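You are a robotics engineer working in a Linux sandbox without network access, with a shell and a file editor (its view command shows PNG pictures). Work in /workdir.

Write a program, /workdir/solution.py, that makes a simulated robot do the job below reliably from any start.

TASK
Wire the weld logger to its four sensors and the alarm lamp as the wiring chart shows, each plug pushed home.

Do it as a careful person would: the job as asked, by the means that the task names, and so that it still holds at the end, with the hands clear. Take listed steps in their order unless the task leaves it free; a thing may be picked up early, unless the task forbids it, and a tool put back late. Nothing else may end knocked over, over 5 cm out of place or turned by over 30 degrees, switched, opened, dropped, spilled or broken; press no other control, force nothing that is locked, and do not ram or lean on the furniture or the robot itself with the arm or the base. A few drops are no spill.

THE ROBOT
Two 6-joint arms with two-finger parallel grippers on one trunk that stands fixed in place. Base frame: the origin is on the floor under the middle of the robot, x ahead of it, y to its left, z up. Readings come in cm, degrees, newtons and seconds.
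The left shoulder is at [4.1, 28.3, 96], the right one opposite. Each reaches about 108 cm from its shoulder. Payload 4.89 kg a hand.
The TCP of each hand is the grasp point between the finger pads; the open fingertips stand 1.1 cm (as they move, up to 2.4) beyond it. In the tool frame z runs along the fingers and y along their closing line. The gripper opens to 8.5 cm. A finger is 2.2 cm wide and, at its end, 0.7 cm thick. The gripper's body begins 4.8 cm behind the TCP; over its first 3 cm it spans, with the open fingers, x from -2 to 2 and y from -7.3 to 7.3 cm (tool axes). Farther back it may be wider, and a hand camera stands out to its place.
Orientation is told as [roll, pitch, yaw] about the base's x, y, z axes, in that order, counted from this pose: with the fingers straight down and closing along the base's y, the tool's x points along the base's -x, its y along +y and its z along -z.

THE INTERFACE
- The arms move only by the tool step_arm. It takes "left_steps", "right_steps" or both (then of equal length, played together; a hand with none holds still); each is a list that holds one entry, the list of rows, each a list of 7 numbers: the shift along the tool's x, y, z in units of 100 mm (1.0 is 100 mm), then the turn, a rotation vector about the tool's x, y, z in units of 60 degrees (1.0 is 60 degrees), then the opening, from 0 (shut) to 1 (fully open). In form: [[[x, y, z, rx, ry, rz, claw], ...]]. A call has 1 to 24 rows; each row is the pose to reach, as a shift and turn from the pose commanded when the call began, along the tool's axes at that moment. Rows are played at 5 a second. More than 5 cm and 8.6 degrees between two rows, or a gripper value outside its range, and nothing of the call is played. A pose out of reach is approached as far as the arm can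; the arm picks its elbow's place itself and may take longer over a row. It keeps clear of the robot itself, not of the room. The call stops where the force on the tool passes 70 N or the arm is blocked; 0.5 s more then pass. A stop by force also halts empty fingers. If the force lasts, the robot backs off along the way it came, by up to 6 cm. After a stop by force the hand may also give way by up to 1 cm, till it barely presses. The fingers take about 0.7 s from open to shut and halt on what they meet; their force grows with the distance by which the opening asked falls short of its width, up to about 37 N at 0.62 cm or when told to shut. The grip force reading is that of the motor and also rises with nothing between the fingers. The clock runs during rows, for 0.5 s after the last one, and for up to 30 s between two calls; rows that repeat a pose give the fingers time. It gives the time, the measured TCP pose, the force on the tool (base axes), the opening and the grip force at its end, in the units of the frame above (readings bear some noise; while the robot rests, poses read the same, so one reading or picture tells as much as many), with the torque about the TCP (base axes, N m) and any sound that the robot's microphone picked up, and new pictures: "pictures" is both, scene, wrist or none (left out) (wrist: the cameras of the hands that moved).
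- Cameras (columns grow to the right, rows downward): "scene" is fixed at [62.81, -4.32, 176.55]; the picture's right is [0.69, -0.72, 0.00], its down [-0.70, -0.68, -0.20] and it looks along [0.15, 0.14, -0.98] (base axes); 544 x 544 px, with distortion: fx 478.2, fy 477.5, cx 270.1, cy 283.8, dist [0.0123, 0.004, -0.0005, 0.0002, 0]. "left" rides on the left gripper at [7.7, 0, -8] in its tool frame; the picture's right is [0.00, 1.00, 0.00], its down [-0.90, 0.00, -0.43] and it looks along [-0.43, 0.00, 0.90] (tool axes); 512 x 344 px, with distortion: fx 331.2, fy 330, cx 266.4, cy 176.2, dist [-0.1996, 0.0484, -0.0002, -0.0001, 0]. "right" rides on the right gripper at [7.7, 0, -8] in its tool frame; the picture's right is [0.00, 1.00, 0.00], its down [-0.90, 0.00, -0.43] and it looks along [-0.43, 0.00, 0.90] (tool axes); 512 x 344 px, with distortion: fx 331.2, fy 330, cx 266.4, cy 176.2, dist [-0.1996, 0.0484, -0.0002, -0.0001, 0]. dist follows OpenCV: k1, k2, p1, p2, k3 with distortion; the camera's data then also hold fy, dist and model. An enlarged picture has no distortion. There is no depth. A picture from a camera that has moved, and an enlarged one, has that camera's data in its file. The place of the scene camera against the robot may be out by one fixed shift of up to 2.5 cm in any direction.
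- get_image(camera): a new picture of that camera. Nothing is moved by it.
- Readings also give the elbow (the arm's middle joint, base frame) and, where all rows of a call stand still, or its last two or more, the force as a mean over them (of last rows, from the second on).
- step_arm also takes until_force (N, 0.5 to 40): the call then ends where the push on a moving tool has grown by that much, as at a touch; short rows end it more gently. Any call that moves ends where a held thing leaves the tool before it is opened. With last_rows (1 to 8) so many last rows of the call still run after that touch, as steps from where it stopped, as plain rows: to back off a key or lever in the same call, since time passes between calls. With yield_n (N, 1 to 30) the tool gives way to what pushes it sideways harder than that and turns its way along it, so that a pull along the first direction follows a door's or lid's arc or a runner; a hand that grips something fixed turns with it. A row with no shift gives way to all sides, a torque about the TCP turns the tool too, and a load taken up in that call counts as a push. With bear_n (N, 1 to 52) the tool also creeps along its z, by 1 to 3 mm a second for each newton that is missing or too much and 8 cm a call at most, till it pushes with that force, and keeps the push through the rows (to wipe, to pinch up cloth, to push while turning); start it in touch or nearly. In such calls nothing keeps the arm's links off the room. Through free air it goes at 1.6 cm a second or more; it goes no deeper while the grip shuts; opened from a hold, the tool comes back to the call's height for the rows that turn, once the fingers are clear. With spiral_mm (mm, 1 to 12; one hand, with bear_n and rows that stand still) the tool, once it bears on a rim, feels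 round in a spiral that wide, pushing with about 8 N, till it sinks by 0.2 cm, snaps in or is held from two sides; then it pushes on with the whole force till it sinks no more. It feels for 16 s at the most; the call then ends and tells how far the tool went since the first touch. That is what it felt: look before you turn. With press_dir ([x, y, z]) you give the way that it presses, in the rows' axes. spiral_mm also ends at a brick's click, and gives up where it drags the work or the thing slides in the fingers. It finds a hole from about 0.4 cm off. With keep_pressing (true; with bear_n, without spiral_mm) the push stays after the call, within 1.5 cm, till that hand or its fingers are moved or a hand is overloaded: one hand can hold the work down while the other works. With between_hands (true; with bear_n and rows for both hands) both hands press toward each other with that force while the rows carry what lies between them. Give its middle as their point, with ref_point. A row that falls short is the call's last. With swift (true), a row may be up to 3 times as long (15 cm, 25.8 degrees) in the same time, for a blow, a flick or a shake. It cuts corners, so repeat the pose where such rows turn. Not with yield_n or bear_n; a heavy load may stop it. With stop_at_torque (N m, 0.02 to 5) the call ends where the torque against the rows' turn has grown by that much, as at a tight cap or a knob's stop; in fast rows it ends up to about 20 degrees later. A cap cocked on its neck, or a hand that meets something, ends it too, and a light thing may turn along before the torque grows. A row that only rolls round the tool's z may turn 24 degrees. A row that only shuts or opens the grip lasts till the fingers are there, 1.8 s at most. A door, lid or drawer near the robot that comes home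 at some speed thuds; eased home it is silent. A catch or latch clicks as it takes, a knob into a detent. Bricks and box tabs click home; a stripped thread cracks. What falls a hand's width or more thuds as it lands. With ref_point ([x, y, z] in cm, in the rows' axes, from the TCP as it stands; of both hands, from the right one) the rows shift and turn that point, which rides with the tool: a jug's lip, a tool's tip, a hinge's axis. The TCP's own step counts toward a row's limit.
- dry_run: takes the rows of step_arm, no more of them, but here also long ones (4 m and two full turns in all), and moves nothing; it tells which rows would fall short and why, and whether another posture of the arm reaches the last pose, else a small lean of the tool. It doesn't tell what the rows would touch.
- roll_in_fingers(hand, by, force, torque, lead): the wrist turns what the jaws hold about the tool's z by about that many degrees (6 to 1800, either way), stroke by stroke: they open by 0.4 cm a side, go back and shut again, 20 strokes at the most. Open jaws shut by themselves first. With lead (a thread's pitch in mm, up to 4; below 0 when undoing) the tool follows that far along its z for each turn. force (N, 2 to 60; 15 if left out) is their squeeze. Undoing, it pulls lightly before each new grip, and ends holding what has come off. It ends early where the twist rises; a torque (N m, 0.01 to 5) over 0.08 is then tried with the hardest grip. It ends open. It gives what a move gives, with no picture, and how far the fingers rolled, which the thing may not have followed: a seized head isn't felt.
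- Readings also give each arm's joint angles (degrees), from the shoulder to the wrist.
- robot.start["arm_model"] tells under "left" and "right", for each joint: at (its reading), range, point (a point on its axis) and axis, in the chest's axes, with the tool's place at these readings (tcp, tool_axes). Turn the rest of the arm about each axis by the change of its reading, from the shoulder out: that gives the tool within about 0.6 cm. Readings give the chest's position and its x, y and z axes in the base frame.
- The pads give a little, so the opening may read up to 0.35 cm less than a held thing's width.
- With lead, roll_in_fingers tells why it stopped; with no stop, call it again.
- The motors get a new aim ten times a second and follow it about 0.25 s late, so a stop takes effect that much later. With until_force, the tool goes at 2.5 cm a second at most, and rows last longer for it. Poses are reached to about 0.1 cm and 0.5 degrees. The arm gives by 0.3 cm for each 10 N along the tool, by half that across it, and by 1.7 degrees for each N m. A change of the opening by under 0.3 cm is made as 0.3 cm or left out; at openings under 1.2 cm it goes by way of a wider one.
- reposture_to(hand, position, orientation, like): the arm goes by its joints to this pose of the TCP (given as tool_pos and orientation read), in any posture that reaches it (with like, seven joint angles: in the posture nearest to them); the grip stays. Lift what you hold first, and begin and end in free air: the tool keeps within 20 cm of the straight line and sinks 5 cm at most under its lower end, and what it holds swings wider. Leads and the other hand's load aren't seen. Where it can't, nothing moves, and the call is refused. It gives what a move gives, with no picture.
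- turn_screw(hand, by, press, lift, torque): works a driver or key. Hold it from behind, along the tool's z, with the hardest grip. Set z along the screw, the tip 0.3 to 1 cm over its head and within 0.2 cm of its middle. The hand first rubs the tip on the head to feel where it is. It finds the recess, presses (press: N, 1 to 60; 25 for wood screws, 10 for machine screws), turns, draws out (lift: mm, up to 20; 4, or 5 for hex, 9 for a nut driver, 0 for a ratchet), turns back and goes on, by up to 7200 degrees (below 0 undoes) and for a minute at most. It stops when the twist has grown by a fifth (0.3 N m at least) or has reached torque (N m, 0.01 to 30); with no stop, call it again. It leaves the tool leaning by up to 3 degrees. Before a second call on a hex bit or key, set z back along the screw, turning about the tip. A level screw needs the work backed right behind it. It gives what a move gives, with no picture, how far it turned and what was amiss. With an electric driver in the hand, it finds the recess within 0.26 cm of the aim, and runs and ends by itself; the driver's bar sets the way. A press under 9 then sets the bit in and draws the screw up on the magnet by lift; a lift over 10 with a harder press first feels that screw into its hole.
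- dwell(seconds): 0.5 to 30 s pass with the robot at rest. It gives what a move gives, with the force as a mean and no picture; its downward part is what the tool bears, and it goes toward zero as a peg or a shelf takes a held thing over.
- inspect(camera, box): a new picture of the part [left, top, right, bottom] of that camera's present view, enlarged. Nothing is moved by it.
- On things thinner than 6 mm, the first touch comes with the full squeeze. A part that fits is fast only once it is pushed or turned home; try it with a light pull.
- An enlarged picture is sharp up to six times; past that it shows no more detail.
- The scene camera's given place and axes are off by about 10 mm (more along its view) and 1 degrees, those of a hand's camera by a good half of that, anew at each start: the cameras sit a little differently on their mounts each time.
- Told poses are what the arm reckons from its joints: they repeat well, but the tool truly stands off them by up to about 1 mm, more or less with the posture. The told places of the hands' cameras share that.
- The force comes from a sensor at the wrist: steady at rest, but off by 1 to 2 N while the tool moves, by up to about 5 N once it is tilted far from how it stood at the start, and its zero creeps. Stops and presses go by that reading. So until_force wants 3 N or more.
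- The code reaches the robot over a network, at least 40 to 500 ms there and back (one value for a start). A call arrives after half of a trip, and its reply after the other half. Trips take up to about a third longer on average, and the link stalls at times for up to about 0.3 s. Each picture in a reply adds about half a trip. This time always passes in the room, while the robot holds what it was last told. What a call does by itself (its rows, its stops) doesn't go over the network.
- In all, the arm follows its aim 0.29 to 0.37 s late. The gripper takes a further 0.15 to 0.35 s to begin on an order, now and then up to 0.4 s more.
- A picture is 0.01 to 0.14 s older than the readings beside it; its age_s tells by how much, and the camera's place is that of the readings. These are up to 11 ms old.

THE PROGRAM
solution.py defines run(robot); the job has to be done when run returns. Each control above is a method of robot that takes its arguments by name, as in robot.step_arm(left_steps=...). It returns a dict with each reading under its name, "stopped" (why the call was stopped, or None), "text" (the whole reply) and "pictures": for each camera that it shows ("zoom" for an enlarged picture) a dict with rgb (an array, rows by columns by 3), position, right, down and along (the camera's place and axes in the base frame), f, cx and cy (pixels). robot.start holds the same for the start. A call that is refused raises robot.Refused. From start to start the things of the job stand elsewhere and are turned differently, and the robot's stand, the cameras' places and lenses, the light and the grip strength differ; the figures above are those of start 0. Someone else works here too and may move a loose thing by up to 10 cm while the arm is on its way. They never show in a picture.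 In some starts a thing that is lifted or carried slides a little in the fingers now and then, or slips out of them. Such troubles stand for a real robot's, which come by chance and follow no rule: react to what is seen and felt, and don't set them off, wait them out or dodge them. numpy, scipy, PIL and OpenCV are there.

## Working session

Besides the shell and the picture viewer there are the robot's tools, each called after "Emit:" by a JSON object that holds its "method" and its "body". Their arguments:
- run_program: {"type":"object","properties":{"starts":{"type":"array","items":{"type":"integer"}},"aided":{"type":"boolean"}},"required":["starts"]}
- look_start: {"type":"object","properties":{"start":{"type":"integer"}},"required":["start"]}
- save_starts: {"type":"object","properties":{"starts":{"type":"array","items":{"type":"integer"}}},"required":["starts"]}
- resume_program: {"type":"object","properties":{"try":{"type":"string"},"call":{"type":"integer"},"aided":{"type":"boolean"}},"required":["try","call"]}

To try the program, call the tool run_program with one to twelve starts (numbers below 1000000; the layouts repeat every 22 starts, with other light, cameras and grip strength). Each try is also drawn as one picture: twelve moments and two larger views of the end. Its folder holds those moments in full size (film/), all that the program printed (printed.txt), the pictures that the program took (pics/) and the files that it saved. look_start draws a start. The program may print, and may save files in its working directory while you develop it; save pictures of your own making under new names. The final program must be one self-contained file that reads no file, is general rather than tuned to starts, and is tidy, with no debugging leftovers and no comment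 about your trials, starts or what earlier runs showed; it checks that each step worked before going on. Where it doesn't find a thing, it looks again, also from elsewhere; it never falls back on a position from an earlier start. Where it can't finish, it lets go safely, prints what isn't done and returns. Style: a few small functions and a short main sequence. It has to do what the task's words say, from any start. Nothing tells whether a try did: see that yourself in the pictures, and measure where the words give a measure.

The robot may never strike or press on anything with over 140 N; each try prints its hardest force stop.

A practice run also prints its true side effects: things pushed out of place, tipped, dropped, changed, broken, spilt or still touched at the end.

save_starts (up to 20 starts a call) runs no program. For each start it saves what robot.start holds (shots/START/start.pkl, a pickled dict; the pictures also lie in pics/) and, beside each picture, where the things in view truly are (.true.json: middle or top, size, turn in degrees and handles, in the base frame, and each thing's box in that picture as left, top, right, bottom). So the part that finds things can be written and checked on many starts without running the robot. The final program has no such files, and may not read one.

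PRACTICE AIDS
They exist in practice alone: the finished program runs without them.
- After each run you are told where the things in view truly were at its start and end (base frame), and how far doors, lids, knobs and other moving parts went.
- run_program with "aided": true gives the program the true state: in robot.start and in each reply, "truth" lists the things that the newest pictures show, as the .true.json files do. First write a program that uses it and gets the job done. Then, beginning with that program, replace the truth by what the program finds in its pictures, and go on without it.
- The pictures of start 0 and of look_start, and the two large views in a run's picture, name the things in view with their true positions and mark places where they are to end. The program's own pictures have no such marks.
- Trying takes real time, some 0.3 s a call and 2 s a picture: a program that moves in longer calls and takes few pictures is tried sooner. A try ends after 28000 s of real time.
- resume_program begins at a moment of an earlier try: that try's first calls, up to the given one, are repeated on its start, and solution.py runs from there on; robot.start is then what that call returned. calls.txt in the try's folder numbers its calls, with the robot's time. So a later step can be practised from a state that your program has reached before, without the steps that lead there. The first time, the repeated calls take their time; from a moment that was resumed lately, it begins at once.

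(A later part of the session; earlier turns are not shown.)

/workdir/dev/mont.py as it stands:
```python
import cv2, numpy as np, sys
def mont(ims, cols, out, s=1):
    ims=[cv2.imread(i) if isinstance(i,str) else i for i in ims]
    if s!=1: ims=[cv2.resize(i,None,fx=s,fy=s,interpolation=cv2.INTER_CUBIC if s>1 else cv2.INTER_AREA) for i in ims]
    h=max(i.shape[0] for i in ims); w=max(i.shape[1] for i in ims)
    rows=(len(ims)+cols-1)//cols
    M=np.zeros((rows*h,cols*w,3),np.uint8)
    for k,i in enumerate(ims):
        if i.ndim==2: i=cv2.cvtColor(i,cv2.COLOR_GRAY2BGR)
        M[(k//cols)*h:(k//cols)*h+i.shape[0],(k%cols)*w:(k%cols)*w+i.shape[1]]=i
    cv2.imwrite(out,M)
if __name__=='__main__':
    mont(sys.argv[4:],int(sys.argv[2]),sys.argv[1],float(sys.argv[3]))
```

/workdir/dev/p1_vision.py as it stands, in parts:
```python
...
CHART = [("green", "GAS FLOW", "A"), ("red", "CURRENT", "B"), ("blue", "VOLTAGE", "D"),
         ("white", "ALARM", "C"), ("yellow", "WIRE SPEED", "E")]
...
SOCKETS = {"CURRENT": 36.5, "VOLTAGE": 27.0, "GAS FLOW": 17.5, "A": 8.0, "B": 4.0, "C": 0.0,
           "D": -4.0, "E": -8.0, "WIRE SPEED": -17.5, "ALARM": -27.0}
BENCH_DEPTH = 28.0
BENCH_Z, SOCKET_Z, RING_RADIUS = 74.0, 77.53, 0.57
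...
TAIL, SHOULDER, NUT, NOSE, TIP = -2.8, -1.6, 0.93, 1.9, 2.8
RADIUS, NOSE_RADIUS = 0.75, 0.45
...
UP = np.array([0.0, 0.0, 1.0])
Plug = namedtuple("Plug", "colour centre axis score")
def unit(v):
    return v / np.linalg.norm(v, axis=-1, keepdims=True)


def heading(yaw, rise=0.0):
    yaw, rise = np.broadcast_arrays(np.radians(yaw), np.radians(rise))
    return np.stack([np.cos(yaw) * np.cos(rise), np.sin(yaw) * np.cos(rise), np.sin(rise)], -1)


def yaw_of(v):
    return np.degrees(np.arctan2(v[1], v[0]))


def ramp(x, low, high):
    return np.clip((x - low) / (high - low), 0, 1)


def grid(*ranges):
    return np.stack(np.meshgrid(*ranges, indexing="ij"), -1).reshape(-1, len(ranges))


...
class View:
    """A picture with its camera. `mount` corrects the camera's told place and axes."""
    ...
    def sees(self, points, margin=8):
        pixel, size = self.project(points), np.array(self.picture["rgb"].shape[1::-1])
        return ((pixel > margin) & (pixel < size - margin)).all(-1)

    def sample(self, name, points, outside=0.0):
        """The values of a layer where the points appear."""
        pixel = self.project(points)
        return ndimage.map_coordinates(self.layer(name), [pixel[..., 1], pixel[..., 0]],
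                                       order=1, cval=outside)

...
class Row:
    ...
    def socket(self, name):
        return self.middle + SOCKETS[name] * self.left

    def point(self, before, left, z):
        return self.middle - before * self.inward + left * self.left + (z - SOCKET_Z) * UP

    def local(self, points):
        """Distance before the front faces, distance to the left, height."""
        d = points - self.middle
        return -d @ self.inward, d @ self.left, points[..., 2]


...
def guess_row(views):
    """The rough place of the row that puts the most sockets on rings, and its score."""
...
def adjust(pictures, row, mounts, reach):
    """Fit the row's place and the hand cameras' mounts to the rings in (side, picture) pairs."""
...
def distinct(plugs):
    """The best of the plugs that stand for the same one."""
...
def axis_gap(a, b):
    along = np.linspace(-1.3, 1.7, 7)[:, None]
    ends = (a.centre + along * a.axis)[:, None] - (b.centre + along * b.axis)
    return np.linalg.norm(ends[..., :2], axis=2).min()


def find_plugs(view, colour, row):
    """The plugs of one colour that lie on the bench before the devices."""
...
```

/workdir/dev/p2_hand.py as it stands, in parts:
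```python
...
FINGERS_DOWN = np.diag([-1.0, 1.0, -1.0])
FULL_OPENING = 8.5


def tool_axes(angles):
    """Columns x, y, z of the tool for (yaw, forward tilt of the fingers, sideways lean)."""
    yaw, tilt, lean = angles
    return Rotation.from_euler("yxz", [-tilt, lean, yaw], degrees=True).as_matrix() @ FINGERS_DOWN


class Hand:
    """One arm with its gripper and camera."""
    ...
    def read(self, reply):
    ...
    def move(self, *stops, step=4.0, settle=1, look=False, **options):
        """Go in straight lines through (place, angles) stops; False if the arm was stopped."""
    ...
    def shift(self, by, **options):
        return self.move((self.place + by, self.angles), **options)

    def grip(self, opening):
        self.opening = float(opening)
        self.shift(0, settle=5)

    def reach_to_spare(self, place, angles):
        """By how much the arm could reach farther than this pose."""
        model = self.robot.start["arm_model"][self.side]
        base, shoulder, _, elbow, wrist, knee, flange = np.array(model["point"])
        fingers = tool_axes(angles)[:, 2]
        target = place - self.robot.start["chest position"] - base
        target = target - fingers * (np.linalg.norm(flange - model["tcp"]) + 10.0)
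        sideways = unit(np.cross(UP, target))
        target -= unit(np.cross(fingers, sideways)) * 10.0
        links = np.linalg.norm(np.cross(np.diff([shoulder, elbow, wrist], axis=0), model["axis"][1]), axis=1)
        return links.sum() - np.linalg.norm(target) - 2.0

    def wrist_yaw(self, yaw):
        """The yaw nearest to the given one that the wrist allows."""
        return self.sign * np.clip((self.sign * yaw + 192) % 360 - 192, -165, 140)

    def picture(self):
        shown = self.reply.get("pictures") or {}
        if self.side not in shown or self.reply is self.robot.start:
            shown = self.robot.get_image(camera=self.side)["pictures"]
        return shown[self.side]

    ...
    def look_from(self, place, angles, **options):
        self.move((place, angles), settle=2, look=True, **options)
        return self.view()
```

```bash
cd /workdir; python3 - <<'E'
s=open('dev/p2_hand.py').read()
a=s.index("    def reach_to_spare"); b=s.index("    def wrist_yaw")
s=s[:a]+'''    def reach_to_spare(self, place, angles):
        """By how much the arm could reach farther than this pose with its elbow still bent."""
        shoulder = np.add(self.robot.start["chest position"],
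                          self.robot.start["arm_model"][self.side]["point"][0])
        fingers = tool_axes(angles)[:, 2]
        wrist = place - fingers * TCP_TO_WRIST - shoulder
        wrist -= unit(np.cross(fingers, np.cross(UP, wrist))) * WRIST_OFFSET
        return ARM_LENGTH - np.linalg.norm(wrist)

'''+s[b:]
s=s.replace("FULL_OPENING = 8.5\n","FULL_OPENING, FINGERTIP, FINGER_HALF_WIDTH = 8.5, 2.4, 1.1\nTCP_TO_WRIST, WRIST_OFFSET, ARM_LENGTH = 24.2, 10.0, 79.5\n")
open('dev/p2_hand.py','w').write(s)
E
cat > dev/p3_plan.py <<'E'


# ---------------------------------------------------------------- planning

TILT = 12.0
Hold = namedtuple("Hold", "cost kind hand plug place angles opening target")


def gripper_points(opening):
    """Points on the outside of the fingers, their links, the body and the camera (tool frame)."""
    gap = opening / 2
    outline = np.array([(1.1, gap + 0.7, 2.4), (1.2, gap + 1.4, 1.6), (1.3, gap + 1.6, -1.2),
                        (1.5, gap + 3.25, -2.6), (2.0, 4.9 + gap / 2, -5.0),
                        (2.0, 6.25 + gap / 4, -7.3), (3.8, 3.8, -9.0)])
    outline = np.vstack([outline, (outline[1:] + outline[:-1]) / 2, (1.1, gap + 0.2, 2.4)])
    sides = grid([-1, 0, 1], [-1, 1], [1])
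    camera = grid([5.5, 7.7, 9.9], [-2, 0, 2], [-6])
    return np.vstack([(outline[:, None] * sides).reshape(-1, 3), camera])


def device_clearance(row, points):
    before, left, z = row.local(points)
    top = BENCH_Z + np.where(np.abs(left) < 12, 9.0, 8.0)
    beside = np.maximum(left - 40.5, -31.5 - left)
    housings = np.max([before, z - top, beside], 0)
    fittings = np.max([before + 1.2, z - BENCH_Z - 14, beside, 13 - np.abs(left)], 0)
    return min(housings.min(), fittings.min())


def plug_spine(plug):
    return plug.centre + np.linspace(-1.8, 2.2, 6)[:, None] * plug.axis


def crowding(row, place, angles, opening, others):
    """A cost for how near the gripper comes to the devices and to the spines of other plugs."""
    points = place + gripper_points(opening) @ tool_axes(angles).T
    if device_clearance(row, points) < 0.3:
        return np.inf
    gap = np.linalg.norm(points[:, None] - others, axis=2).min(initial=9) - RADIUS
    return 12 * max(0.25 - gap, 0)


def clutter(view, row, plug, along, across):
    """The share of a strip beside a plug that leads and other plugs cover."""
    spots = grid(np.linspace(along - 1.2, along + 1.2, 9), np.linspace(*across, 5))
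    points = plug.centre - 0.15 * UP + spots @ np.array([plug.axis, np.cross(UP, plug.axis)])
    return (view.sample("clutter", points) * (row.local(points)[0] < BENCH_DEPTH - 0.3)).mean()


def overlaid(view, plug, low, high):
    """How much of a stretch of a plug another lead covers."""
    points = plug.centre + 0.7 * UP + np.arange(low, high, 0.15)[:, None] * plug.axis
    own = {plug.colour, "white"}
    return max(view.sample(colour, points).sum() * 0.15 for colour, _, _ in CHART if colour not in own)


def seat_pose(row, socket, held, rise=0.0):
    """The tool's pose that puts a plug home whose middle is at `held` in the tool frame."""
    angles = np.array([row.yaw, TILT - rise, 0.0])
    return row.socket(socket) - NOSE * row.inward - tool_axes(angles) @ held, angles


def grasp_options(hand, view, row, plug, others, sockets):
    """Ways to take a plug from above: to plug it in or, failing that, to lay it elsewhere."""
    angles = np.array([hand.wrist_yaw(yaw_of(plug.axis)), TILT, 0.0])
    skew = np.degrees(np.arccos(min(heading(angles[0]) @ plug.axis, 1)))
    axes, across = tool_axes(angles), np.cross(UP, plug.axis)
    height = FINGERTIP * -axes[2, 2] + FINGER_HALF_WIDTH * -axes[2, 0] + 0.08
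    pads = (height - RADIUS) / axes[2, 2] * axes[:, 2]
    if skew > 16 or hand.reach_to_spare(plug.centre + pads + 4 * UP, angles) < 0:
        return
    spare = {name: hand.reach_to_spare(*seat_pose(row, name, [-0.3, 0, 1.9])) for name in sockets}
    targets = [(cost + max(3 - spare[name], 0) / 4, name) for name, cost in sockets.items()
               if spare[name] > 0]
    for along, left, right in product((-0.9, -0.3, 0.3, 1.1, 1.9), (1.1, 1.55), (1.1, 1.55)):
        place = plug.centre + along * plug.axis + (left - right) / 2 * across + pads
        cost = crowding(row, place, angles, left + right, others) + skew / 10
        cost += 0.4 * abs(along + 0.3) + 0.3 * (3.1 - left - right)
        cost += 8 * overlaid(view, plug, along - 1.2, along + 1.2)
        for side, inner in ((1, left), (-1, right)):
            cost += 5 * clutter(view, row, plug, along, (side * 0.98, side * (inner + 0.1)))
            cost += 2 * clutter(view, row, plug, along, (side * inner, side * (inner + 0.8)))
        extra, target = min(targets) if targets and along < 0.5 else (3.0, None)
        yield Hold(cost + extra, "grasp", hand, plug, place, angles, left + right, target)


def drag_options(hand, view, row, plug, others):
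    """Ways to hook a plug from above between leaning, half shut fingers and draw it aside."""
    opening = 1.2
    above = np.sqrt(RADIUS ** 2 - (opening / 2) ** 2)
    for flip, lean in product((0, 180), (-36, -28, -20, 20, 28, 36)):
        angles = np.array([hand.wrist_yaw(yaw_of(plug.axis) + flip), 0.0, lean])
        fingers = tool_axes(angles)[:, 2]
        place = plug.centre - fingers * (FINGERTIP + above)
        goal = plug.centre - unit(fingers * (1, 1, 0)) * 5.5
        if abs(heading(angles[0]) @ plug.axis) < 0.995 or hand.reach_to_spare(place + 3 * UP, angles) < 0:
            continue
        before = row.local(np.array([plug.centre, goal]))[0]
        cost = 4.0 + flip / 400 + abs(abs(lean) - 26) / 30 + crowding(row, place, angles, opening, others)
        cost += max(6.5 - before[1], 0) + max(before[1] - max(BENCH_DEPTH - 6, before[0]), 0) * 2
        cost += 0.5 * max(3 - np.linalg.norm((others - goal)[:, :2], axis=1).min(initial=9), 0)
        yield Hold(cost + 4 * overlaid(view, plug, -1.2, 1.2), "drag", hand, plug, place, angles, opening, goal)
E
cat > dev/p4_job.py <<'E'


# ---------------------------------------------------------------- the job

LOOK = np.array([0.0, -4.0, 0.0])


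class Job:
    """What is known of the bench: the row, the plugs that are home, and tries that failed."""

    def __init__(self, robot):
        self.robot, self.row = robot, None
        self.hands = [Hand(robot, "left"), Hand(robot, "right")]
        self.home, self.setbacks = {}, []

    def open_sockets(self, colour):
        return [name for lead, *ends in CHART for name in ends if lead == colour and name not in self.home]

    def seated_plug(self, name):
        return Plug(self.home[name], self.row.socket(name) - NOSE * self.row.inward, self.row.inward, 1)

    def park(self, hand):
        hand.read(self.robot.dwell(seconds=0.5))
        place = np.array([58.0, 42.0 * hand.sign + (self.row.middle[1] if self.row else 0), 104.0])
        if np.linalg.norm(place - hand.place) > 1:
            hand.opening = FULL_OPENING
            hand.move((place, np.zeros(3)))

    def take_turn(self, hand):
        self.park(next(other for other in self.hands if other is not hand))
        hand.read(self.robot.dwell(seconds=0.5))


def find_row(job):
    """Find the sockets, and learn from them how each hand's camera truly sits."""
    pictures = []
    for x, y in ((72, 16), (76, 24), (68, 8)):
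        for hand in job.hands:
            job.take_turn(hand)
            pictures.append((hand.side, hand.look_from((x, y * hand.sign - 4, 90), (0, 22, 0)).picture))
        score, job.row = guess_row([View(picture) for _, picture in pictures[-2:]])
        if score > 0.35:
            break
    for hand in job.hands[::-1]:
        job.take_turn(hand)
        for before, left, z, yaw, tilt in ((10, 4, 85, 0, 28), (8, 12, 87, -40, 18), (6, 15, 86, 0, 3),
                                           (7, 24, 87, 40, 15), (9, 24, 85, 0, 22)):
            place = job.row.point(before, left * hand.sign + 2, z)
            view = hand.look_from(place, (job.row.yaw + yaw * hand.sign, tilt, 0))
            pictures.append((hand.side, view.picture))
    mounts = {hand.side: hand.mount for hand in job.hands}
    for reach in (1.8, 0.5):
        job.row, mounts, misses = adjust(pictures, job.row, mounts, reach)
    for hand in job.hands:
        hand.mount = mounts[hand.side]
    return (misses < 0.1).sum() >= 25


def loose_plugs(job, view):
    """The plugs in a view that lie on the bench and still have a socket to go to."""
    plugs = []
    for colour, _, _ in CHART:
        seated = [job.seated_plug(name).centre for name, lead in job.home.items() if lead == colour]
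        for plug in find_plugs(view, colour, job.row) if len(seated) < 2 else ():
            sight = unit(plug.centre - view.origin)
            if all(np.linalg.norm(np.cross(centre - view.origin, sight)) > 1.5 for centre in seated):
                plugs.append(plug)
    return plugs


def survey(job, first):
    """Look over the bench with both hands: the loose plugs, each with the view that shows it best."""
    shown = {}
    for hand in sorted(job.hands, key=lambda hand: hand is not first):
        hand.read(job.robot.dwell(seconds=0.5))
        hand.opening = FULL_OPENING
        view = hand.look_from(job.row.point(17, 19 * hand.sign + 2, 103), LOOK + (job.row.yaw, 0, 0))
        if hand.bench_hue is None:
            spots = grid(np.arange(8, 26, 0.5), np.arange(-15, 15, 0.5) + 19 * hand.sign)
            points = job.row.point(spots[:, :1], spots[:, 1:], BENCH_Z)
            hue = [np.median(view.sample(name, points)) for name in ("redness", "blueness")]
            view.bench_hue = hand.bench_hue = np.array(hue)
        for plug in loose_plugs(job, view):
            aside = abs((plug.centre - view.origin) @ job.row.left)
            plug = plug._replace(score=plug.score - aside / 300)
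            shown[plug.score] = plug, view
    plugs = []
    for colour, _, _ in CHART:
        own = distinct(plug for plug, _ in shown.values() if plug.colour == colour)
        plugs += own[:len(job.open_sockets(colour))]
    return [shown[plug.score] for plug in plugs]


def best_hold(job, hands, plug, view, loose):
    """The cheapest way to move this plug on."""
    row = job.row
    loose = [other for other in loose if axis_gap(other, plug) > 1.0]
    seated = [job.seated_plug(name) for name in job.home]
    leads = [p._replace(centre=p.centre - 3 * p.axis) for p in seated]
    others = np.reshape([plug_spine(other) for other in loose + seated + leads], (-1, 3))
    before, left, _ = row.local(np.reshape([other.centre for other in loose], (-1, 3)))
    mates = [row.local(other.centre)[0] for other in loose if other.colour == plug.colour]
    nearer = bool(mates) and row.local(plug.centre)[0] < mates[0]
    sockets = {}
    for name in job.open_sockets(plug.colour):
        shadowed = ramp(before, 16, 8) * ramp(np.abs(left - SOCKETS[name]), 10, 5)
        sockets[name] = 1.2 * shadowed.sum() + 0.5 * (bool(mates) and nearer == (len(name) == 1))
    holds = [hold for hand in hands for hold in (*grasp_options(hand, view, row, plug, others, sockets),
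                                                 *drag_options(hand, view, row, plug, others))]
    holds = [hold._replace(cost=hold.cost + setback_cost(job, hold)) for hold in holds]
    return min((hold for hold in holds if hold.cost < np.inf), key=lambda hold: hold.cost, default=None)


def setback_cost(job, hold):
    """Holds like those that have failed at this spot cost more."""
    return sum(1.5 + 2.0 * (np.linalg.norm(old.place - hold.place) < 0.5) for old in job.setbacks
               if old.kind == hold.kind and old.plug.colour == hold.plug.colour
               and np.linalg.norm(old.plug.centre - hold.plug.centre) < 1.2)


def choose(job, sightings):
    loose = [plug for plug, _ in sightings]
    holds = [best_hold(job, job.hands, plug, view, loose) for plug, view in sightings]
    urgency = lambda hold: hold.cost + min(job.row.local(hold.plug.centre)[0], 20) / 5
    return min(filter(None, holds), key=urgency, default=None)


def look_closely(job, hold, loose):
    """Look at the plug from just above, and plan the hold anew from that picture."""
    hand, plug = hold.hand, hold.plug
    job.take_turn(hand)
    angles = np.array([hold.angles[0], 0.0 if hold.kind == "grasp" else -5.0, hold.angles[2] * 0.7])
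    axes = tool_axes(angles)
    place = plug.centre - axes @ (-1.0, 0, 13.0)
    hand.opening = FULL_OPENING
    hand.move((np.r_[place[:2], max(place[2], 94)], angles), settle=0)
    view = hand.look_from(place, angles)
    seen = loose_plugs(job, view)
    near = [p for p in seen if p.colour == plug.colour and np.linalg.norm(p.centre - plug.centre) < 3]
    if not near:
        return None
    plug = min(near, key=lambda p: np.linalg.norm(p.centre - plug.centre))
    others = [p for p in seen if p.score > 0.5 and view.sees(p.centre, 20)]
    others += [p for p in loose if all(axis_gap(p, q) > 1.0 for q in others + [hold.plug])]
    return best_hold(job, [hand], plug, view, others)


def lower_onto(hand, hold, way):
    """Come down along `way` till the hold's place or a touch; the distance that was left."""
    hand.opening = hold.opening
    hand.move((hold.place - 8 * way, hold.angles), (hold.place - 3 * way, hold.angles), step=2, settle=2)
    hand.move((hold.place - 1.6 * way, hold.angles), step=0.7, settle=2)
    extra = 0.5 if hold.kind == "drag" else 0
    hand.move((hold.place + extra * way, hold.angles), step=0.2, until_force=3.5)
    return (hold.place - hand.place) @ way


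def drag(job, hold):
    hand, way = hold.hand, tool_axes(hold.angles)[:, 2]
    short = lower_onto(hand, hold, way)
    if short < 0.7:
        hand.shift(hold.target - hold.plug.centre + 0.05 * way, step=0.6, settle=2)
    hand.shift(-10 * way, step=2)


def pick_up(job, hold):
    """Grasp the plug and lift it: its middle in the tool frame, or None if it isn't held well."""
    hand, plug = hold.hand, hold.plug
    short = lower_onto(hand, hold, -UP)
    if short < 0.65:
        if hand.reply["stopped"]:
            hand.shift(0.1 * UP)
        hand.grip(0)
        if abs(hand.width - 2 * RADIUS) < 0.15:
            held = (plug.centre - hand.place) @ hand.axes * (1, 0, 1)
            if hand.shift(7 * UP, step=1.2):
                return held
        hand.grip(hold.opening)
    hand.shift(10 * UP, step=2)
    return None


def carry(job, hand, place, angles):
    """Take the held plug over the leads to a place above the bench, clear of the devices."""
    def clear_of_row(point):
        return np.r_[(point - job.row.inward * max(9 - job.row.local(point)[0], 0))[:2], BENCH_Z + 9.5]

    return hand.move((clear_of_row(hand.place), hand.angles), (clear_of_row(place), angles),
                     step=1.6, settle=0) and hand.move((place, angles), step=1.2, settle=2, look=True)


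def lay_down(job, hand, held):
    """Put the held plug on a free spot of the bench, pointing at the devices, and let go."""
    angles = np.array([job.row.yaw, TILT, 0.0])
    spot = job.row.point(13, np.clip(job.row.local(hand.place)[1], -8, 8), BENCH_Z + RADIUS)
    place = spot - tool_axes(angles) @ held
    if carry(job, hand, place + 2 * UP, angles):
        hand.move((place, angles), step=0.25, until_force=3.5)
    hand.grip(2.6)
    hand.shift(10 * UP, step=2)


def plug_in(job, hold, held):
    """Push the held plug into its socket till it snaps home."""
    hand, row = hold.hand, job.row
    place, angles = seat_pose(row, hold.target, held)
    if not carry(job, hand, place - 3.0 * row.inward, angles):
        return False
    hand.zoomed = job.robot.inspect(camera=hand.side, box=[176, 165, 356, 325])
    hand.move((place - 1.3 * row.inward, angles), step=0.6, settle=2)
    hand.heard = ""
    hand.move((place + 0.5 * row.inward, angles), step=0.1, until_force=22, look=True)
    if "snap" not in hand.heard:
        hand.shift(-3 * row.inward, step=1)
        return False
    hand.shift(row.inward * (hand.force @ row.inward) * 0.015)
    hand.grip(2.4)
    hand.shift(3 * UP - 0.6 * row.inward, step=1, settle=0)
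    hand.shift(7 * UP - 4 * row.inward, step=2.5, look=True)
    return True


def run(robot):
    job = Job(robot)
    if not find_row(job):
        print("Not done: the sockets were not found.")
        return
    hand = None
    for _ in range(30):
        if len(job.home) == len(SOCKETS):
            break
        sightings = survey(job, hand)
        hold = choose(job, sightings)
        if hold is None:
            break
        hand = hold.hand
        rough, hold = hold, look_closely(job, hold, [plug for plug, _ in sightings])
        job.setbacks.append(hold or rough)
        if hold is None:
            continue
        if hold.kind == "drag":
            drag(job, hold)
        elif (held := pick_up(job, hold)) is not None:
            if hold.target and plug_in(job, hold, held):
                job.home[hold.target] = hold.plug.colour
            else:
                lay_down(job, hand, held)
    for hand in job.hands:
        job.park(hand)
    for name in SOCKETS:
        if name not in job.home:
            print("Not done: no plug is home in", name)
E
cat > dev/dbg.py <<'E'


# ---- development only
import pickle, time, sys
np.set_printoptions(precision=2, suppress=True, linewidth=200)
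REC = []; CUR = ['']; NC = [0]; LINES = []
def _say(*a):
    LINES.append(' '.join(str(x) for x in a))
def _fmt(x):
    if isinstance(x, Hold): return f"Hold({x.kind} {x.hand.side[0]} {x.plug.colour} {x.plug.centre[:2].round(1)} sc{x.plug.score:.2f} ang{x.angles.round(0)} w{x.opening:.1f} s{(x.place-x.plug.centre)@x.plug.axis:.1f} -> {x.target} c{x.cost:.1f})"
    if isinstance(x, Plug): return f"{x.colour[0]}({x.centre[0]:.1f},{x.centre[1]:.1f},{x.centre[2]:.1f},{yaw_of(x.axis):.0f},{x.score:.2f})"
    if isinstance(x, View): return ''
    if isinstance(x, (list, tuple)): return ' '.join(_fmt(y) for y in x)
    if isinstance(x, float): return '%.2f' % x
    return str(x)
def _wrap(name):
    if name not in globals(): return
    f = globals()[name]
    def g(*a, **k):
        old = CUR[0]; CUR[0] = name; t = time.process_time()
        r = f(*a, **k); CUR[0] = old
        _say(f"[{NC[0]}] {name}: {_fmt(r)}" + (f" cpu{time.process_time()-t:.0f}" if time.process_time()-t > 3 else ''))
        if name == 'find_row': _say(a[0].row.pose, [h.mount for h in a[0].hands])
        return r
    globals()[name] = g
for _n in WRAP: _wrap(_n)
class _Spy:
    def __init__(s, robot): s._r = robot; s.start = robot.start; s.Refused = robot.Refused
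    def __getattr__(s, n):
        f = getattr(s._r, n)
        def g(**k):
            NC[0] += 1
            r = f(**k)
            heard = [l for l in r['text'].splitlines() if 'heard' in l]
            side = 'left' if 'left_steps' in k else 'right'
            if r.get('stopped') or heard: _say(f"   [{NC[0]}] {CUR[0]} {n} stop={str(r.get('stopped'))[:70]} {heard} p={r.get(side+'_tool_pos')} f={r.get(side+'_force')} w={r.get(side+'_width')}")
            REC.append(dict(n=NC[0], fn=CUR[0], call=n, side=k.get('camera', side), opts={a: b for a, b in k.items() if 'steps' not in a}, r=r))
            return r
        return g
_run = run; JOBS = []
_init = Job.__init__
def _i(s, robot): _init(s, robot); JOBS.append(s)
Job.__init__ = _i
def run(robot):
    try: _run(_Spy(robot))
    finally:
        j = JOBS[0]
        open('log.txt', 'w').write('\n'.join(LINES) + '\n')
        pickle.dump(dict(rec=REC, start=robot.start, row=j.row.pose if j.row else None, mounts={h.side: h.mount for h in j.hands}, hues={h.side: h.bench_hue for h in j.hands}), open('rec.pkl', 'wb'))
        print('home', len(j.home), 'calls', NC[0])
E
cat > dev/build.sh <<'E'
cd /workdir
if [ "$1" = final ]; then cat dev/p1_vision.py dev/p2_hand.py dev/p3_plan.py dev/p4_job.py > solution.py
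else (cat dev/p1_vision.py dev/p2_hand.py dev/p3_plan.py dev/p4_job.py; echo "WRAP='$(cat dev/wrap.txt)'.split()"; cat dev/dbg.py) > solution.py; fi
python3 -c "import solution"
E
echo -n "find_row survey choose look_closely lower_onto drag pick_up carry lay_down plug_in" > dev/wrap.txt; sh dev/build.sh
```

```text
(no output)
```

Emit:
{"method": "run_program", "body": {"starts": [0,4], "aided": true}}

```text
start 0: the program ran to its end; ended at 1103 s after 506 calls; force stops 0; side effects: none; picture: runs/008_start0/film.png
truly, at the start (base frame, cm): red lead middle [69.3, 17.2, 74.3]; red plug middle [68.7, 0.6, 74.7], turned 17.0 degrees; red plug middle [72.6, 1.0, 74.7], turned 18.0 degrees; blue lead middle [73.8, 30.1, 74.4]; blue plug middle [69.0, 14.4, 74.7], turned 164.0 degrees; blue plug middle [73.6, 13.2, 74.8], turned -151.0 degrees; green lead middle [76.8, 19.2, 74.4]; green plug middle [78.6, 2.6, 74.7], turned -172.0 degrees; green plug middle [82.4, 3.6, 74.7], turned -169.0 degrees; yellow lead middle [66.8, -25.2, 74.3]; yellow plug middle [66.3, -8.6, 74.7], turned 5.0 degrees; yellow plug middle [70.3, -9.0, 74.7], turned 59.0 degrees; white lead middle [81.6, -33.9, 74.3]; white plug middle [78.9, -17.5, 74.7], turned 37.0 degrees; white plug middle [82.9, -17.4, 74.7], turned 18.0 degrees
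truly, at the end (base frame, cm): red lead middle [70.5, 15.1, 75.6]; red plug middle [84.2, -0.5, 77.6], turned -97.0 degrees; red plug middle [84.2, 32.0, 77.6], turned 167.0 degrees; blue lead middle [70.2, 9.0, 75.1]; blue plug middle [84.2, -8.4, 77.5], turned 104.0 degrees; blue plug middle [84.2, 22.5, 77.6], turned -134.0 degrees; green lead middle [76.3, 11.8, 74.4]; green plug middle [79.7, -4.2, 74.7], turned 19.0 degrees; green plug middle [81.7, -4.0, 74.8], turned 12.0 degrees; yellow lead middle [68.0, -18.3, 75.4]; yellow plug middle [84.2, -12.5, 77.6], turned -82.0 degrees; yellow plug middle [84.2, -22.0, 77.6], turned 76.0 degrees; white lead middle [78.7, -37.0, 74.8]; white plug middle [84.2, -31.5, 77.6], turned -88.0 degrees; white plug middle [84.4, -18.5, 74.8], turned 167.0 degrees
Not done: no plug is home in GAS FLOW
Not done: no plug is home in A
Not done: no plug is home in C
home 7 calls 506

start 4: the program ran to its end; ended at 1157 s after 468 calls; force stops 0; side effects: none; picture: runs/008_start4/film.png
truly, at the start (base frame, cm): red lead middle [69.2, 19.7, 74.3]; red plug middle [66.8, 3.3, 74.7], turned 80.0 degrees; red plug middle [70.8, 3.2, 74.7], turned 162.0 degrees; blue lead middle [83.6, 8.1, 74.4]; blue plug middle [77.4, -6.3, 74.7], turned -1.0 degrees; blue plug middle [81.2, -8.9, 74.7], turned -16.0 degrees; green lead middle [86.0, 18.6, 74.4]; green plug middle [83.4, 1.9, 74.7], turned 175.0 degrees; green plug middle [89.7, 2.3, 74.7], turned 169.0 degrees; yellow lead middle [78.0, -44.2, 74.5]; yellow plug middle [69.3, -30.2, 74.7], turned -144.0 degrees; yellow plug middle [74.3, -28.4, 74.7], turned -162.0 degrees; white lead middle [85.4, -36.7, 74.3]; white plug middle [79.1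, -21.5, 74.7], turned -163.0 degrees; white plug middle [83.2, -20.1, 74.7], turned 30.0 degrees
truly, at the end (base frame, cm): red lead middle [77.2, 5.8, 75.9]; red plug middle [89.2, 22.0, 77.6], turned 110.0 degrees; red plug middle [89.2, -10.5, 77.5], turned -101.0 degrees; blue lead middle [78.7, -4.1, 75.4]; blue plug middle [89.2, -18.5, 77.6], turned 91.0 degrees; blue plug middle [90.1, -7.8, 74.7], turned 7.0 degrees; green lead middle [79.3, 13.0, 74.7]; green plug middle [89.2, 3.0, 77.6], turned -102.0 degrees; green plug middle [89.8, 1.2, 74.7], turned -167.0 degrees; yellow lead middle [73.6, -28.7, 75.6]; yellow plug middle [89.1, -22.5, 77.6], turned -93.0 degrees; yellow plug middle [89.2, -32.0, 77.6], turned 93.0 degrees; white lead middle [78.2, -30.7, 77.0]; white plug middle [89.2, -14.5, 77.5], turned -96.0 degrees; white plug middle [89.2, -41.5, 77.6], turned -84.0 degrees
Not done: no plug is home in VOLTAGE
Not done: no plug is home in A
home 8 calls 468
```

```bash
cd /workdir; grep -v -E "survey|carry|choose|lower_onto stop" runs/008_start0/log.txt | sed 's/step_arm stop=//' | cut -c1-170 | head -120
```

```text
[24] find_row: True cpu4
[86.05 -4.45 -0.01] [array([-0.38,  0.46, -1.36,  0.41, -0.56,  0.44]), array([ 0.22,  0.07,  1.1 , -0.16, -0.03, -0.51])]
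[33] look_closely: Hold(grasp r white [ 79.  -17.6] sc0.83 ang[92. 12.  0.] w3.1 s-0.7 -> ALARM c0.5)
[36] lower_onto: -0.01
[38] pick_up: [-0.33 -0.    2.01]
   [43] plug_in None ['heard: snap'] p=[83.43, -31.52, 79.5] f=[-16.9, -2.6, 6.3] w=1.48
[47] plug_in: True
[56] look_closely: Hold(grasp l red [72.7  1.1] sc0.70 ang[-87.  12.   0.] w3.1 s-0.7 -> CURRENT c0.0)
[59] lower_onto: -0.10
[61] pick_up: [-0.23  0.    1.92]
   [66] plug_in None ['heard: snap'] p=[83.55, 32.03, 79.45] f=[-18.3, -0.9, 4.7] w=1.48
[70] plug_in: True
[79] look_closely: Hold(grasp r yellow [70.4 -8.9] sc0.69 ang[85. 12.  0.] w3.1 s-0.7 -> WIRE SPEED c1.1)
[82] lower_onto: 0.03
[84] pick_up: [-0.3   0.    2.06]
   [89] plug_in None ['heard: snap'] p=[83.62, -22.02, 79.54] f=[-12.0, -2.5, 3.2] w=1.48
[93] plug_in: True
[102] look_closely: Hold(grasp l blue [73.8 13.4] sc0.82 ang[-97.  12.   0.] w2.7 s-0.7 -> VOLTAGE c0.3)
   [105] lower_onto stopped in row 10 (left hand): the force on the tool changed by as muc [] p=[73.69, 14.18, 76.9] f=[-0.8, 0.2, 0.2] w=2.67
[105] lower_onto: 0.24
[108] pick_up: [-0.26  0.    2.27]
   [113] plug_in None ['heard: snap'] p=[83.39, 22.5, 79.71] f=[-16.4, 0.0, 3.3] w=1.48
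[117] plug_in: True
[126] look_closely: Hold(drag l white [ 84.4 -16.8] sc0.81 ang[ 76.   0. -36.] w1.2 s-0.0 -> [ 79.1  -15.52  74.75] c4.3)
   [129] lower_onto stopped in row 12 (left hand): the force on the tool changed by as muc [] p=[83.01, -16.47, 76.92] f=[-0.5, 0.9, 0.3] w=1.19
[129] lower_onto: -0.23
[131] drag: None
[140] look_closely: Hold(grasp r yellow [65.3 -9.8] sc0.67 ang[77. 12.  0.] w3.1 s-0.7 -> E c1.2)
[143] lower_onto: -0.03
[145] pick_up: [-0.31 -0.    1.98]
   [150] plug_in None ['heard: snap'] p=[83.61, -12.53, 79.48] f=[-13.4, -4.4, 5.2] w=1.48
[154] plug_in: True
[163] look_closely: Hold(grasp l blue [66.9 19.5] sc0.84 ang[-88.  12.   0.] w2.7 s-0.7 -> D c1.2)
[166] lower_onto: 0.05
[168] pick_up: [-0.28 -0.    1.99]
   [173] plug_in None ['heard: snap'] p=[83.37, -8.49, 79.5] f=[-20.0, 3.2, 2.0] w=1.48
[177] plug_in: True
[186] look_closely: Hold(drag l green [78.  -0.5] sc0.64 ang[-75.   0.  28.] w1.2 s0.0 -> [72.65 -1.93 74.75] c4.1)
   [189] lower_onto stopped in row 12 (left hand): the force on the tool changed by as muc [] p=[76.76, -0.83, 77.1] f=[0.3, 0.3, 0.6] w=1.19
[189] lower_onto: -0.19
[191] drag: None
[200] look_closely: Hold(drag l green [78.6 -2.3] sc0.71 ang[-82.   0.  28.] w1.2 s-0.0 -> [73.11 -3.01 74.75] c4.1)
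   [203] lower_onto stopped in row 12 (left hand): the force on the tool changed by as muc [] p=[77.39, -2.47, 77.11] f=[0.2, 0.9, 0.9] w=1.19
[203] lower_onto: -0.21
[205] drag: None
[214] look_closely: Hold(grasp l red [65.8  5.2] sc0.73 ang[-70.  12.   0.] w3.1 s-0.7 -> B c2.4)
[217] lower_onto: -0.01
[219] pick_up: [-0.3  -0.    2.01]
   [224] plug_in None ['heard: snap'] p=[83.48, -0.55, 79.5] f=[-15.7, 2.0, 2.9] w=1.48
[228] plug_in: True
[237] look_closely: Hold(drag r green [78.4 -2.4] sc0.83 ang[-77.   0.  36.] w1.2 s-0.0 -> [73.05 -3.64 74.75] c6.8)
   [240] lower_onto stopped in row 12 (right hand): the force on the tool changed by as mu [] p=[77.02, -2.77, 76.95] f=[0.5, 0.6, 3.2] w=1.25
[240] lower_onto: -0.23
[242] drag: None
[251] look_closely: Hold(drag l white [ 84.4 -17.5] sc0.76 ang[ 78.   0. -36.] w1.2 s0.0 -> [ 79.04 -16.31  74.75] c5.8)
   [254] lower_onto stopped in row 11 (left hand): the force on the tool changed by as muc [] p=[82.9, -17.12, 76.95] f=[0.0, 1.3, 0.7] w=1.16
[254] lower_onto: -0.16
[256] drag: None
[265] look_closely: Hold(drag l green [79.1 -2.7] sc0.52 ang[-77.   0.  28.] w1.2 s0.0 -> [73.75 -3.98 74.75] c7.1)
   [268] lower_onto stopped in row 12 (left hand): the force on the tool changed by as muc [] p=[77.97, -3.04, 77.04] f=[0.1, 0.4, 1.2] w=1.28
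[268] lower_onto: -0.28
[270] drag: None
[279] look_closely: Hold(drag l white [ 84.3 -17.6] sc0.79 ang[ 76.   0. -28.] w1.2 s0.0 -> [ 78.92 -16.27  74.75] c9.1)
   [282] lower_onto stopped in row 12 (left hand): the force on the tool changed by as muc [] p=[83.21, -17.25, 77.1] f=[0.1, 1.1, 0.9] w=1.25
[282] lower_onto: -0.26
[284] drag: None
[293] look_closely: Hold(drag l green [79.1 -2.9] sc0.64 ang[-76.   0.  28.] w1.2 s-0.0 -> [73.79 -4.18 74.75] c10.6)
   [296] lower_onto stopped in row 12 (left hand): the force on the tool changed by as muc [] p=[78.04, -3.2, 77.13] f=[0.4, 0.9, 0.9] w=1.16
[296] lower_onto: -0.21
[298] drag: None
[307] look_closely: Hold(drag l white [ 84.  -17.8] sc0.78 ang[ 76.   0. -36.] w1.2 s0.0 -> [ 78.69 -16.4   74.75] c10.8)
   [310] lower_onto stopped in row 12 (left hand): the force on the tool changed by as muc [] p=[82.63, -17.45, 76.93] f=[-0.3, 1.3, 0.8] w=1.19
[310] lower_onto: -0.25
[312] drag: None
[321] look_closely: Hold(drag l white [ 84.  -17.9] sc0.82 ang[ 75.   0. -36.] w1.2 s0.0 -> [ 78.67 -16.49  74.75] c12.3)
   [324] lower_onto stopped in row 12 (left hand): the force on the tool changed by as muc [] p=[82.59, -17.46, 76.92] f=[-0.4, 0.8, 0.5] w=1.25
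[324] lower_onto: -0.24
[326] drag: None
[335] look_closely: Hold(grasp r green [79.3 -3. ] sc0.61 ang[-77.  12.   0.] w2.7 s1.5 -> None c6.8)
   [338] lower_onto stopped in row 4 (right hand): the force on the tool changed by as muc [] p=[79.46, -4.47, 78.04] f=[0.2, 0.0, 1.3] w=2.67
[338] lower_onto: 1.38
[339] pick_up: None
[348] look_closely: Hold(drag l green [80.9 -1.8] sc0.43 ang[-80.   0.  36.] w1.2 s0.0 -> [75.44 -2.79 74.75] c14.1)
   [351] lower_onto stopped in row 6 (left hand): the force on the tool changed by as much [] p=[78.59, -2.23, 78.04] f=[0.3, 0.2, 2.0] w=1.13
[351] lower_onto: 1.16
[352] drag: None
[361] look_closely: Hold(drag l white [ 83.9 -18. ] sc0.82 ang[ 76.   0. -28.] w1.2 s0.0 -> [ 78.54 -16.67  74.75] c14.1)
   [364] lower_onto stopped in row 12 (left hand): the force on the tool changed by as muc [] p=[82.75, -17.77, 77.06] f=[-0.1, 0.2, 0.5] w=1.28
[364] lower_onto: -0.27
[366] drag: None
[375] look_closely: Hold(drag l white [ 84.  -18.3] sc0.84 ang[ 80.   0. -28.] w1.2 s0.0 -> [ 78.6  -17.32  74.75] c13.6)
   [378] lower_onto stopped in row 12 (left hand): the force on the tool changed by as muc [] p=[82.9, -18.01, 77.06] f=[-0.2, 0.6, 1.3] w=1.25
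[378] lower_onto: -0.27
[380] drag: None
[389] look_closely: Hold(drag r green [80.9 -1.9] sc0.57 ang[-81.   0.  20.] w1.2 s-0.0 -> [75.47 -2.78 74.75] c15.6)
   [392] lower_onto stopped in row 8 (right hand): the force on the tool changed by as muc [] p=[79.85, -2.09, 77.98] f=[0.6, 1.9, 4.6] w=1.16
[392] lower_onto: 0.55
[394] drag: None
[403] look_closely: Hold(drag l green [79.1 -3.1] sc0.68 ang[-77.   0.  36.] w1.2 s-0.0 -> [73.71 -4.34 74.75] c10.3)
   [406] lower_onto stopped in row 12 (left hand): the force on the tool changed by as muc [] p=[77.7, -3.46, 76.84] f=[0.2, 0.9, 0.3] w=1.28
[406] lower_onto: -0.32
[408] drag: None
[417] look_closely: Hold(drag l green [79.3 -3.5] sc0.54 ang[-72.   0.  28.] w1.2 s0.0 -> [74.04 -5.18 74.75] c8.6)
   [420] lower_onto stopped in row 12 (left hand): the force on the tool changed by as muc [] p=[78.18, -3.87, 77.11] f=[0.2, 0.7, 0.7] w=1.19
[420] lower_onto: -0.22
[422] drag: None
[431] look_closely: Hold(drag l green [79.3 -3.6] sc0.53 ang[-72.   0.  28.] w1.2 s-0.0 -> [74.04 -5.24 74.75] c12.1)
   [434] lower_onto stopped in row 12 (left hand): the force on the tool changed by as muc [] p=[78.19, -3.89, 77.09] f=[0.4, 0.4, 0.3] w=1.25
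[434] lower_onto: -0.25
[436] drag: None
[445] look_closely: Hold(grasp l green [79.6 -4. ] sc0.48 ang[-74.  12.   0.] w3.1 s-0.1 -> A c8.1)
   [448] lower_onto stopped in row 5 (left hand): the force on the tool changed by as much [] p=[79.56, -3.9, 77.86] f=[-0.7, 0.4, 0.7] w=3.13
[448] lower_onto: 1.20
[449] pick_up: None
[458] look_closely: Hold(drag l green [81.  -3.7] sc0.54 ang[-75.   0.  36.] w1.2 s-0.0 -> [75.74 -5.19 74.75] c11.1)
   [461] lower_onto stopped in row 6 (left hand): the force on the tool changed by as much [] p=[78.9, -4.39, 78.07] f=[-0.4, 0.6, 1.5] w=1.19
[461] lower_onto: 1.16
[462] drag: None
[471] look_closely: Hold(drag l green [79.6 -4. ] sc0.54 ang[-74.   0.  20.] w1.2 s-0.0 -> [74.28 -5.56 74.75] c8.7)
   [474] lower_onto stopped in row 11 (left hand): the force on the tool changed by as muc [] p=[78.76, -4.25, 77.26] f=[-0.1, 0.5, 0.3] w=1.25
```

```bash
cd /workdir; cat > dev/show.py <<'E'
import sys,pickle,cv2; sys.path.insert(0,'/workdir/dev')
from mont import mont
d=pickle.load(open(f'/workdir/runs/{sys.argv[1]}/rec.pkl','rb')); ims=[]
def add(e):
    for c,p in (e['r'].get('pictures') or {}).items():
        im=p['rgb'][...,::-1].copy()
        if im.shape[0]>346: im=cv2.resize(im,None,fx=346/im.shape[0],fy=346/im.shape[0],interpolation=cv2.INTER_AREA)
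        cv2.putText(im,f"{e['n']} {e['fn']} {c}",(4,14),0,.5,(0,255,255),1); ims.append(im)
pics=[e for e in d['rec'] if e['r'].get('pictures')]
for a in sys.argv[2:]:
    if '-' in a:
        lo,hi=map(int,a.split('-'))
        for e in pics:
            if lo<=e['n']<=hi: add(e)
    elif a.isdigit(): add([e for e in pics if e['n']<=int(a)][-1])
    else:
        for e in pics:
            if a in (e['fn'],e['call']): add(e)
mont(ims[:12],3 if len(ims)!=4 else 2,'/workdir/v/a.png')
E
python3 dev/show.py 008_start0 126 135 186 200 237 335; python3 - <<'E'
import pickle
d=pickle.load(open('/workdir/runs/008_start0/rec.pkl','rb'))
t=0;agg={}
for e in d['rec'][:117]:
    r=e['r']
    if 't' in r: agg[e['fn']]=agg.get(e['fn'],0)+r['t']-t; t=r['t']
    if 127<=e['n']<=131: print(e['n'],r['left_tool_pos'],r['left_force'])
print(agg)
for e in d['rec'][126:131]: r=e['r']; print(e['n'],r['left_tool_pos'],r['left_force'],r['stopped'])
E
grep -E "look_closely|plug_in:|pick_up:" runs/008_start4/log.txt | cut -c1-130 | head -36
```

```text
{'find_row': 50.599999999999994, 'survey': 32.599999999999994, 'look_closely': 41.09999999999994, 'lower_onto': 27.400000000000006, 'pick_up': 19.099999999999994, 'carry': 23.899999999999977, 'plug_in': 55.30000000000007}
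127 [81.09, -15.98, 79.5] [-0.5, 1.0, -0.2] None
128 [81.93, -16.22, 78.34] [-0.4, 0.6, -0.1] None
129 [83.01, -16.47, 76.92] [-0.5, 0.9, 0.3] stopped in row 12 (left hand): the force on the tool changed by as much as was asked; the commanded pose now lies on the row's line, as far along as the tool got
130 [77.68, -15.21, 76.9] [0.2, 0.7, -0.1] None
131 [71.97, -13.84, 84.92] [-0.7, 0.8, -0.6] None
[33] look_closely: Hold(grasp r white [ 83.  -20.2] sc0.83 ang[101.  12.   0.] w3.1 s-0.7 -> ALARM c0.0)
[38] pick_up: [-0.33  0.    1.96]
[47] plug_in: True
[56] look_closely: Hold(grasp r yellow [ 74.1 -28.4] sc0.72 ang[104.  12.   0.] w3.1 s-0.7 -> WIRE SPEED c0.3)
[61] pick_up: [-0.31 -0.    2.03]
[70] plug_in: True
[79] look_closely: Hold(grasp r white [ 77.8 -25.4] sc0.88 ang[101.  12.   0.] w3.1 s-0.7 -> C c0.9)
[84] pick_up: [-0.33  0.    2.02]
[93] plug_in: True
[102] look_closely: Hold(grasp r blue [77.3 -6.3] sc0.83 ang[-92.  12.   0.] w3.1 s-0.7 -> D c0.3)
[107] pick_up: [-0.33  0.    2.05]
[116] plug_in: True
[125] look_closely: Hold(grasp r yellow [ 67.8 -27.8] sc0.73 ang[138.  12.   0.] w3.1 s-0.7 -> E c0.6)
[130] pick_up: [-0.26  0.    2.1 ]
[139] plug_in: True
[148] look_closely: Hold(grasp l green [81.2 -0.3] sc0.71 ang[-96.  12.   0.] w2.7 s-0.1 -> GAS FLOW c3.2)
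[153] pick_up: [0.3  0.   1.88]
[162] plug_in: True
[171] look_closely: Hold(grasp l red [66.6  3.4] sc0.59 ang[-92.  12.   0.] w2.7 s-1.3 -> CURRENT c3.7)
[175] pick_up: None
[184] look_closely: Hold(drag l red [66.6  3.4] sc0.49 ang[-93.   0. -28.] w1.2 s-0.0 -> [72.06  3.14 74.75] c4.1)
[197] look_closely: Hold(drag l red [66.6  3.4] sc0.50 ang[-94.   0. -28.] w1.2 s-0.0 -> [72.04  3.01 74.75] c7.6)
[210] look_closely: Hold(grasp l red [66.6  3.4] sc0.53 ang[-92.  12.   0.] w2.7 s-0.7 -> CURRENT c7.1)
[214] pick_up: None
[223] look_closely: Hold(grasp l red [66.6  3.4] sc0.53 ang[-91.  12.   0.] w2.7 s-1.3 -> CURRENT c9.4)
[227] pick_up: None
[236] look_closely: Hold(drag l red [66.6  3.4] sc0.51 ang[-94.   0. -28.] w1.2 s-0.0 -> [72.06  3.07 74.75] c11.1)
[249] look_closely: Hold(grasp l red [66.6  3.4] sc0.49 ang[-94.  12.   0.] w3.1 s-0.1 -> CURRENT c11.4)
[253] pick_up: None
[262] look_closely: Hold(grasp l red [66.6  3.4] sc0.49 ang[-94.  12.   0.] w2.7 s-0.7 -> CURRENT c14.2)
[266] pick_up: None
[275] look_closely: Hold(drag l red [66.6  3.4] sc0.51 ang[-94.   0. -28.] w1.2 s0.0 -> [72.06  3.03 74.75] c14.6)
[288] look_closely: Hold(drag l red [68.2  2.7] sc0.35 ang[-97.   0. -28.] w1.2 s0.0 -> [73.7   2.01 74.75] c4.8)
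[302] look_closely: Hold(drag l red [67.1  2.9] sc0.53 ang[-101.    0.  -28.] w1.2 s-0.0 -> [72.53  1.86 74.75] c11.6)
[316] look_closely: Hold(drag l red [67.2  2.9] sc0.53 ang[-98.   0. -28.] w1.2 s-0.0 -> [72.62  2.13 74.75] c15.1)
[330] look_closely: Hold(drag l red [67.   2.9] sc0.52 ang[-97.   0. -20.] w1.2 s-0.0 -> [72.48  2.26 74.75] c13.4)
```

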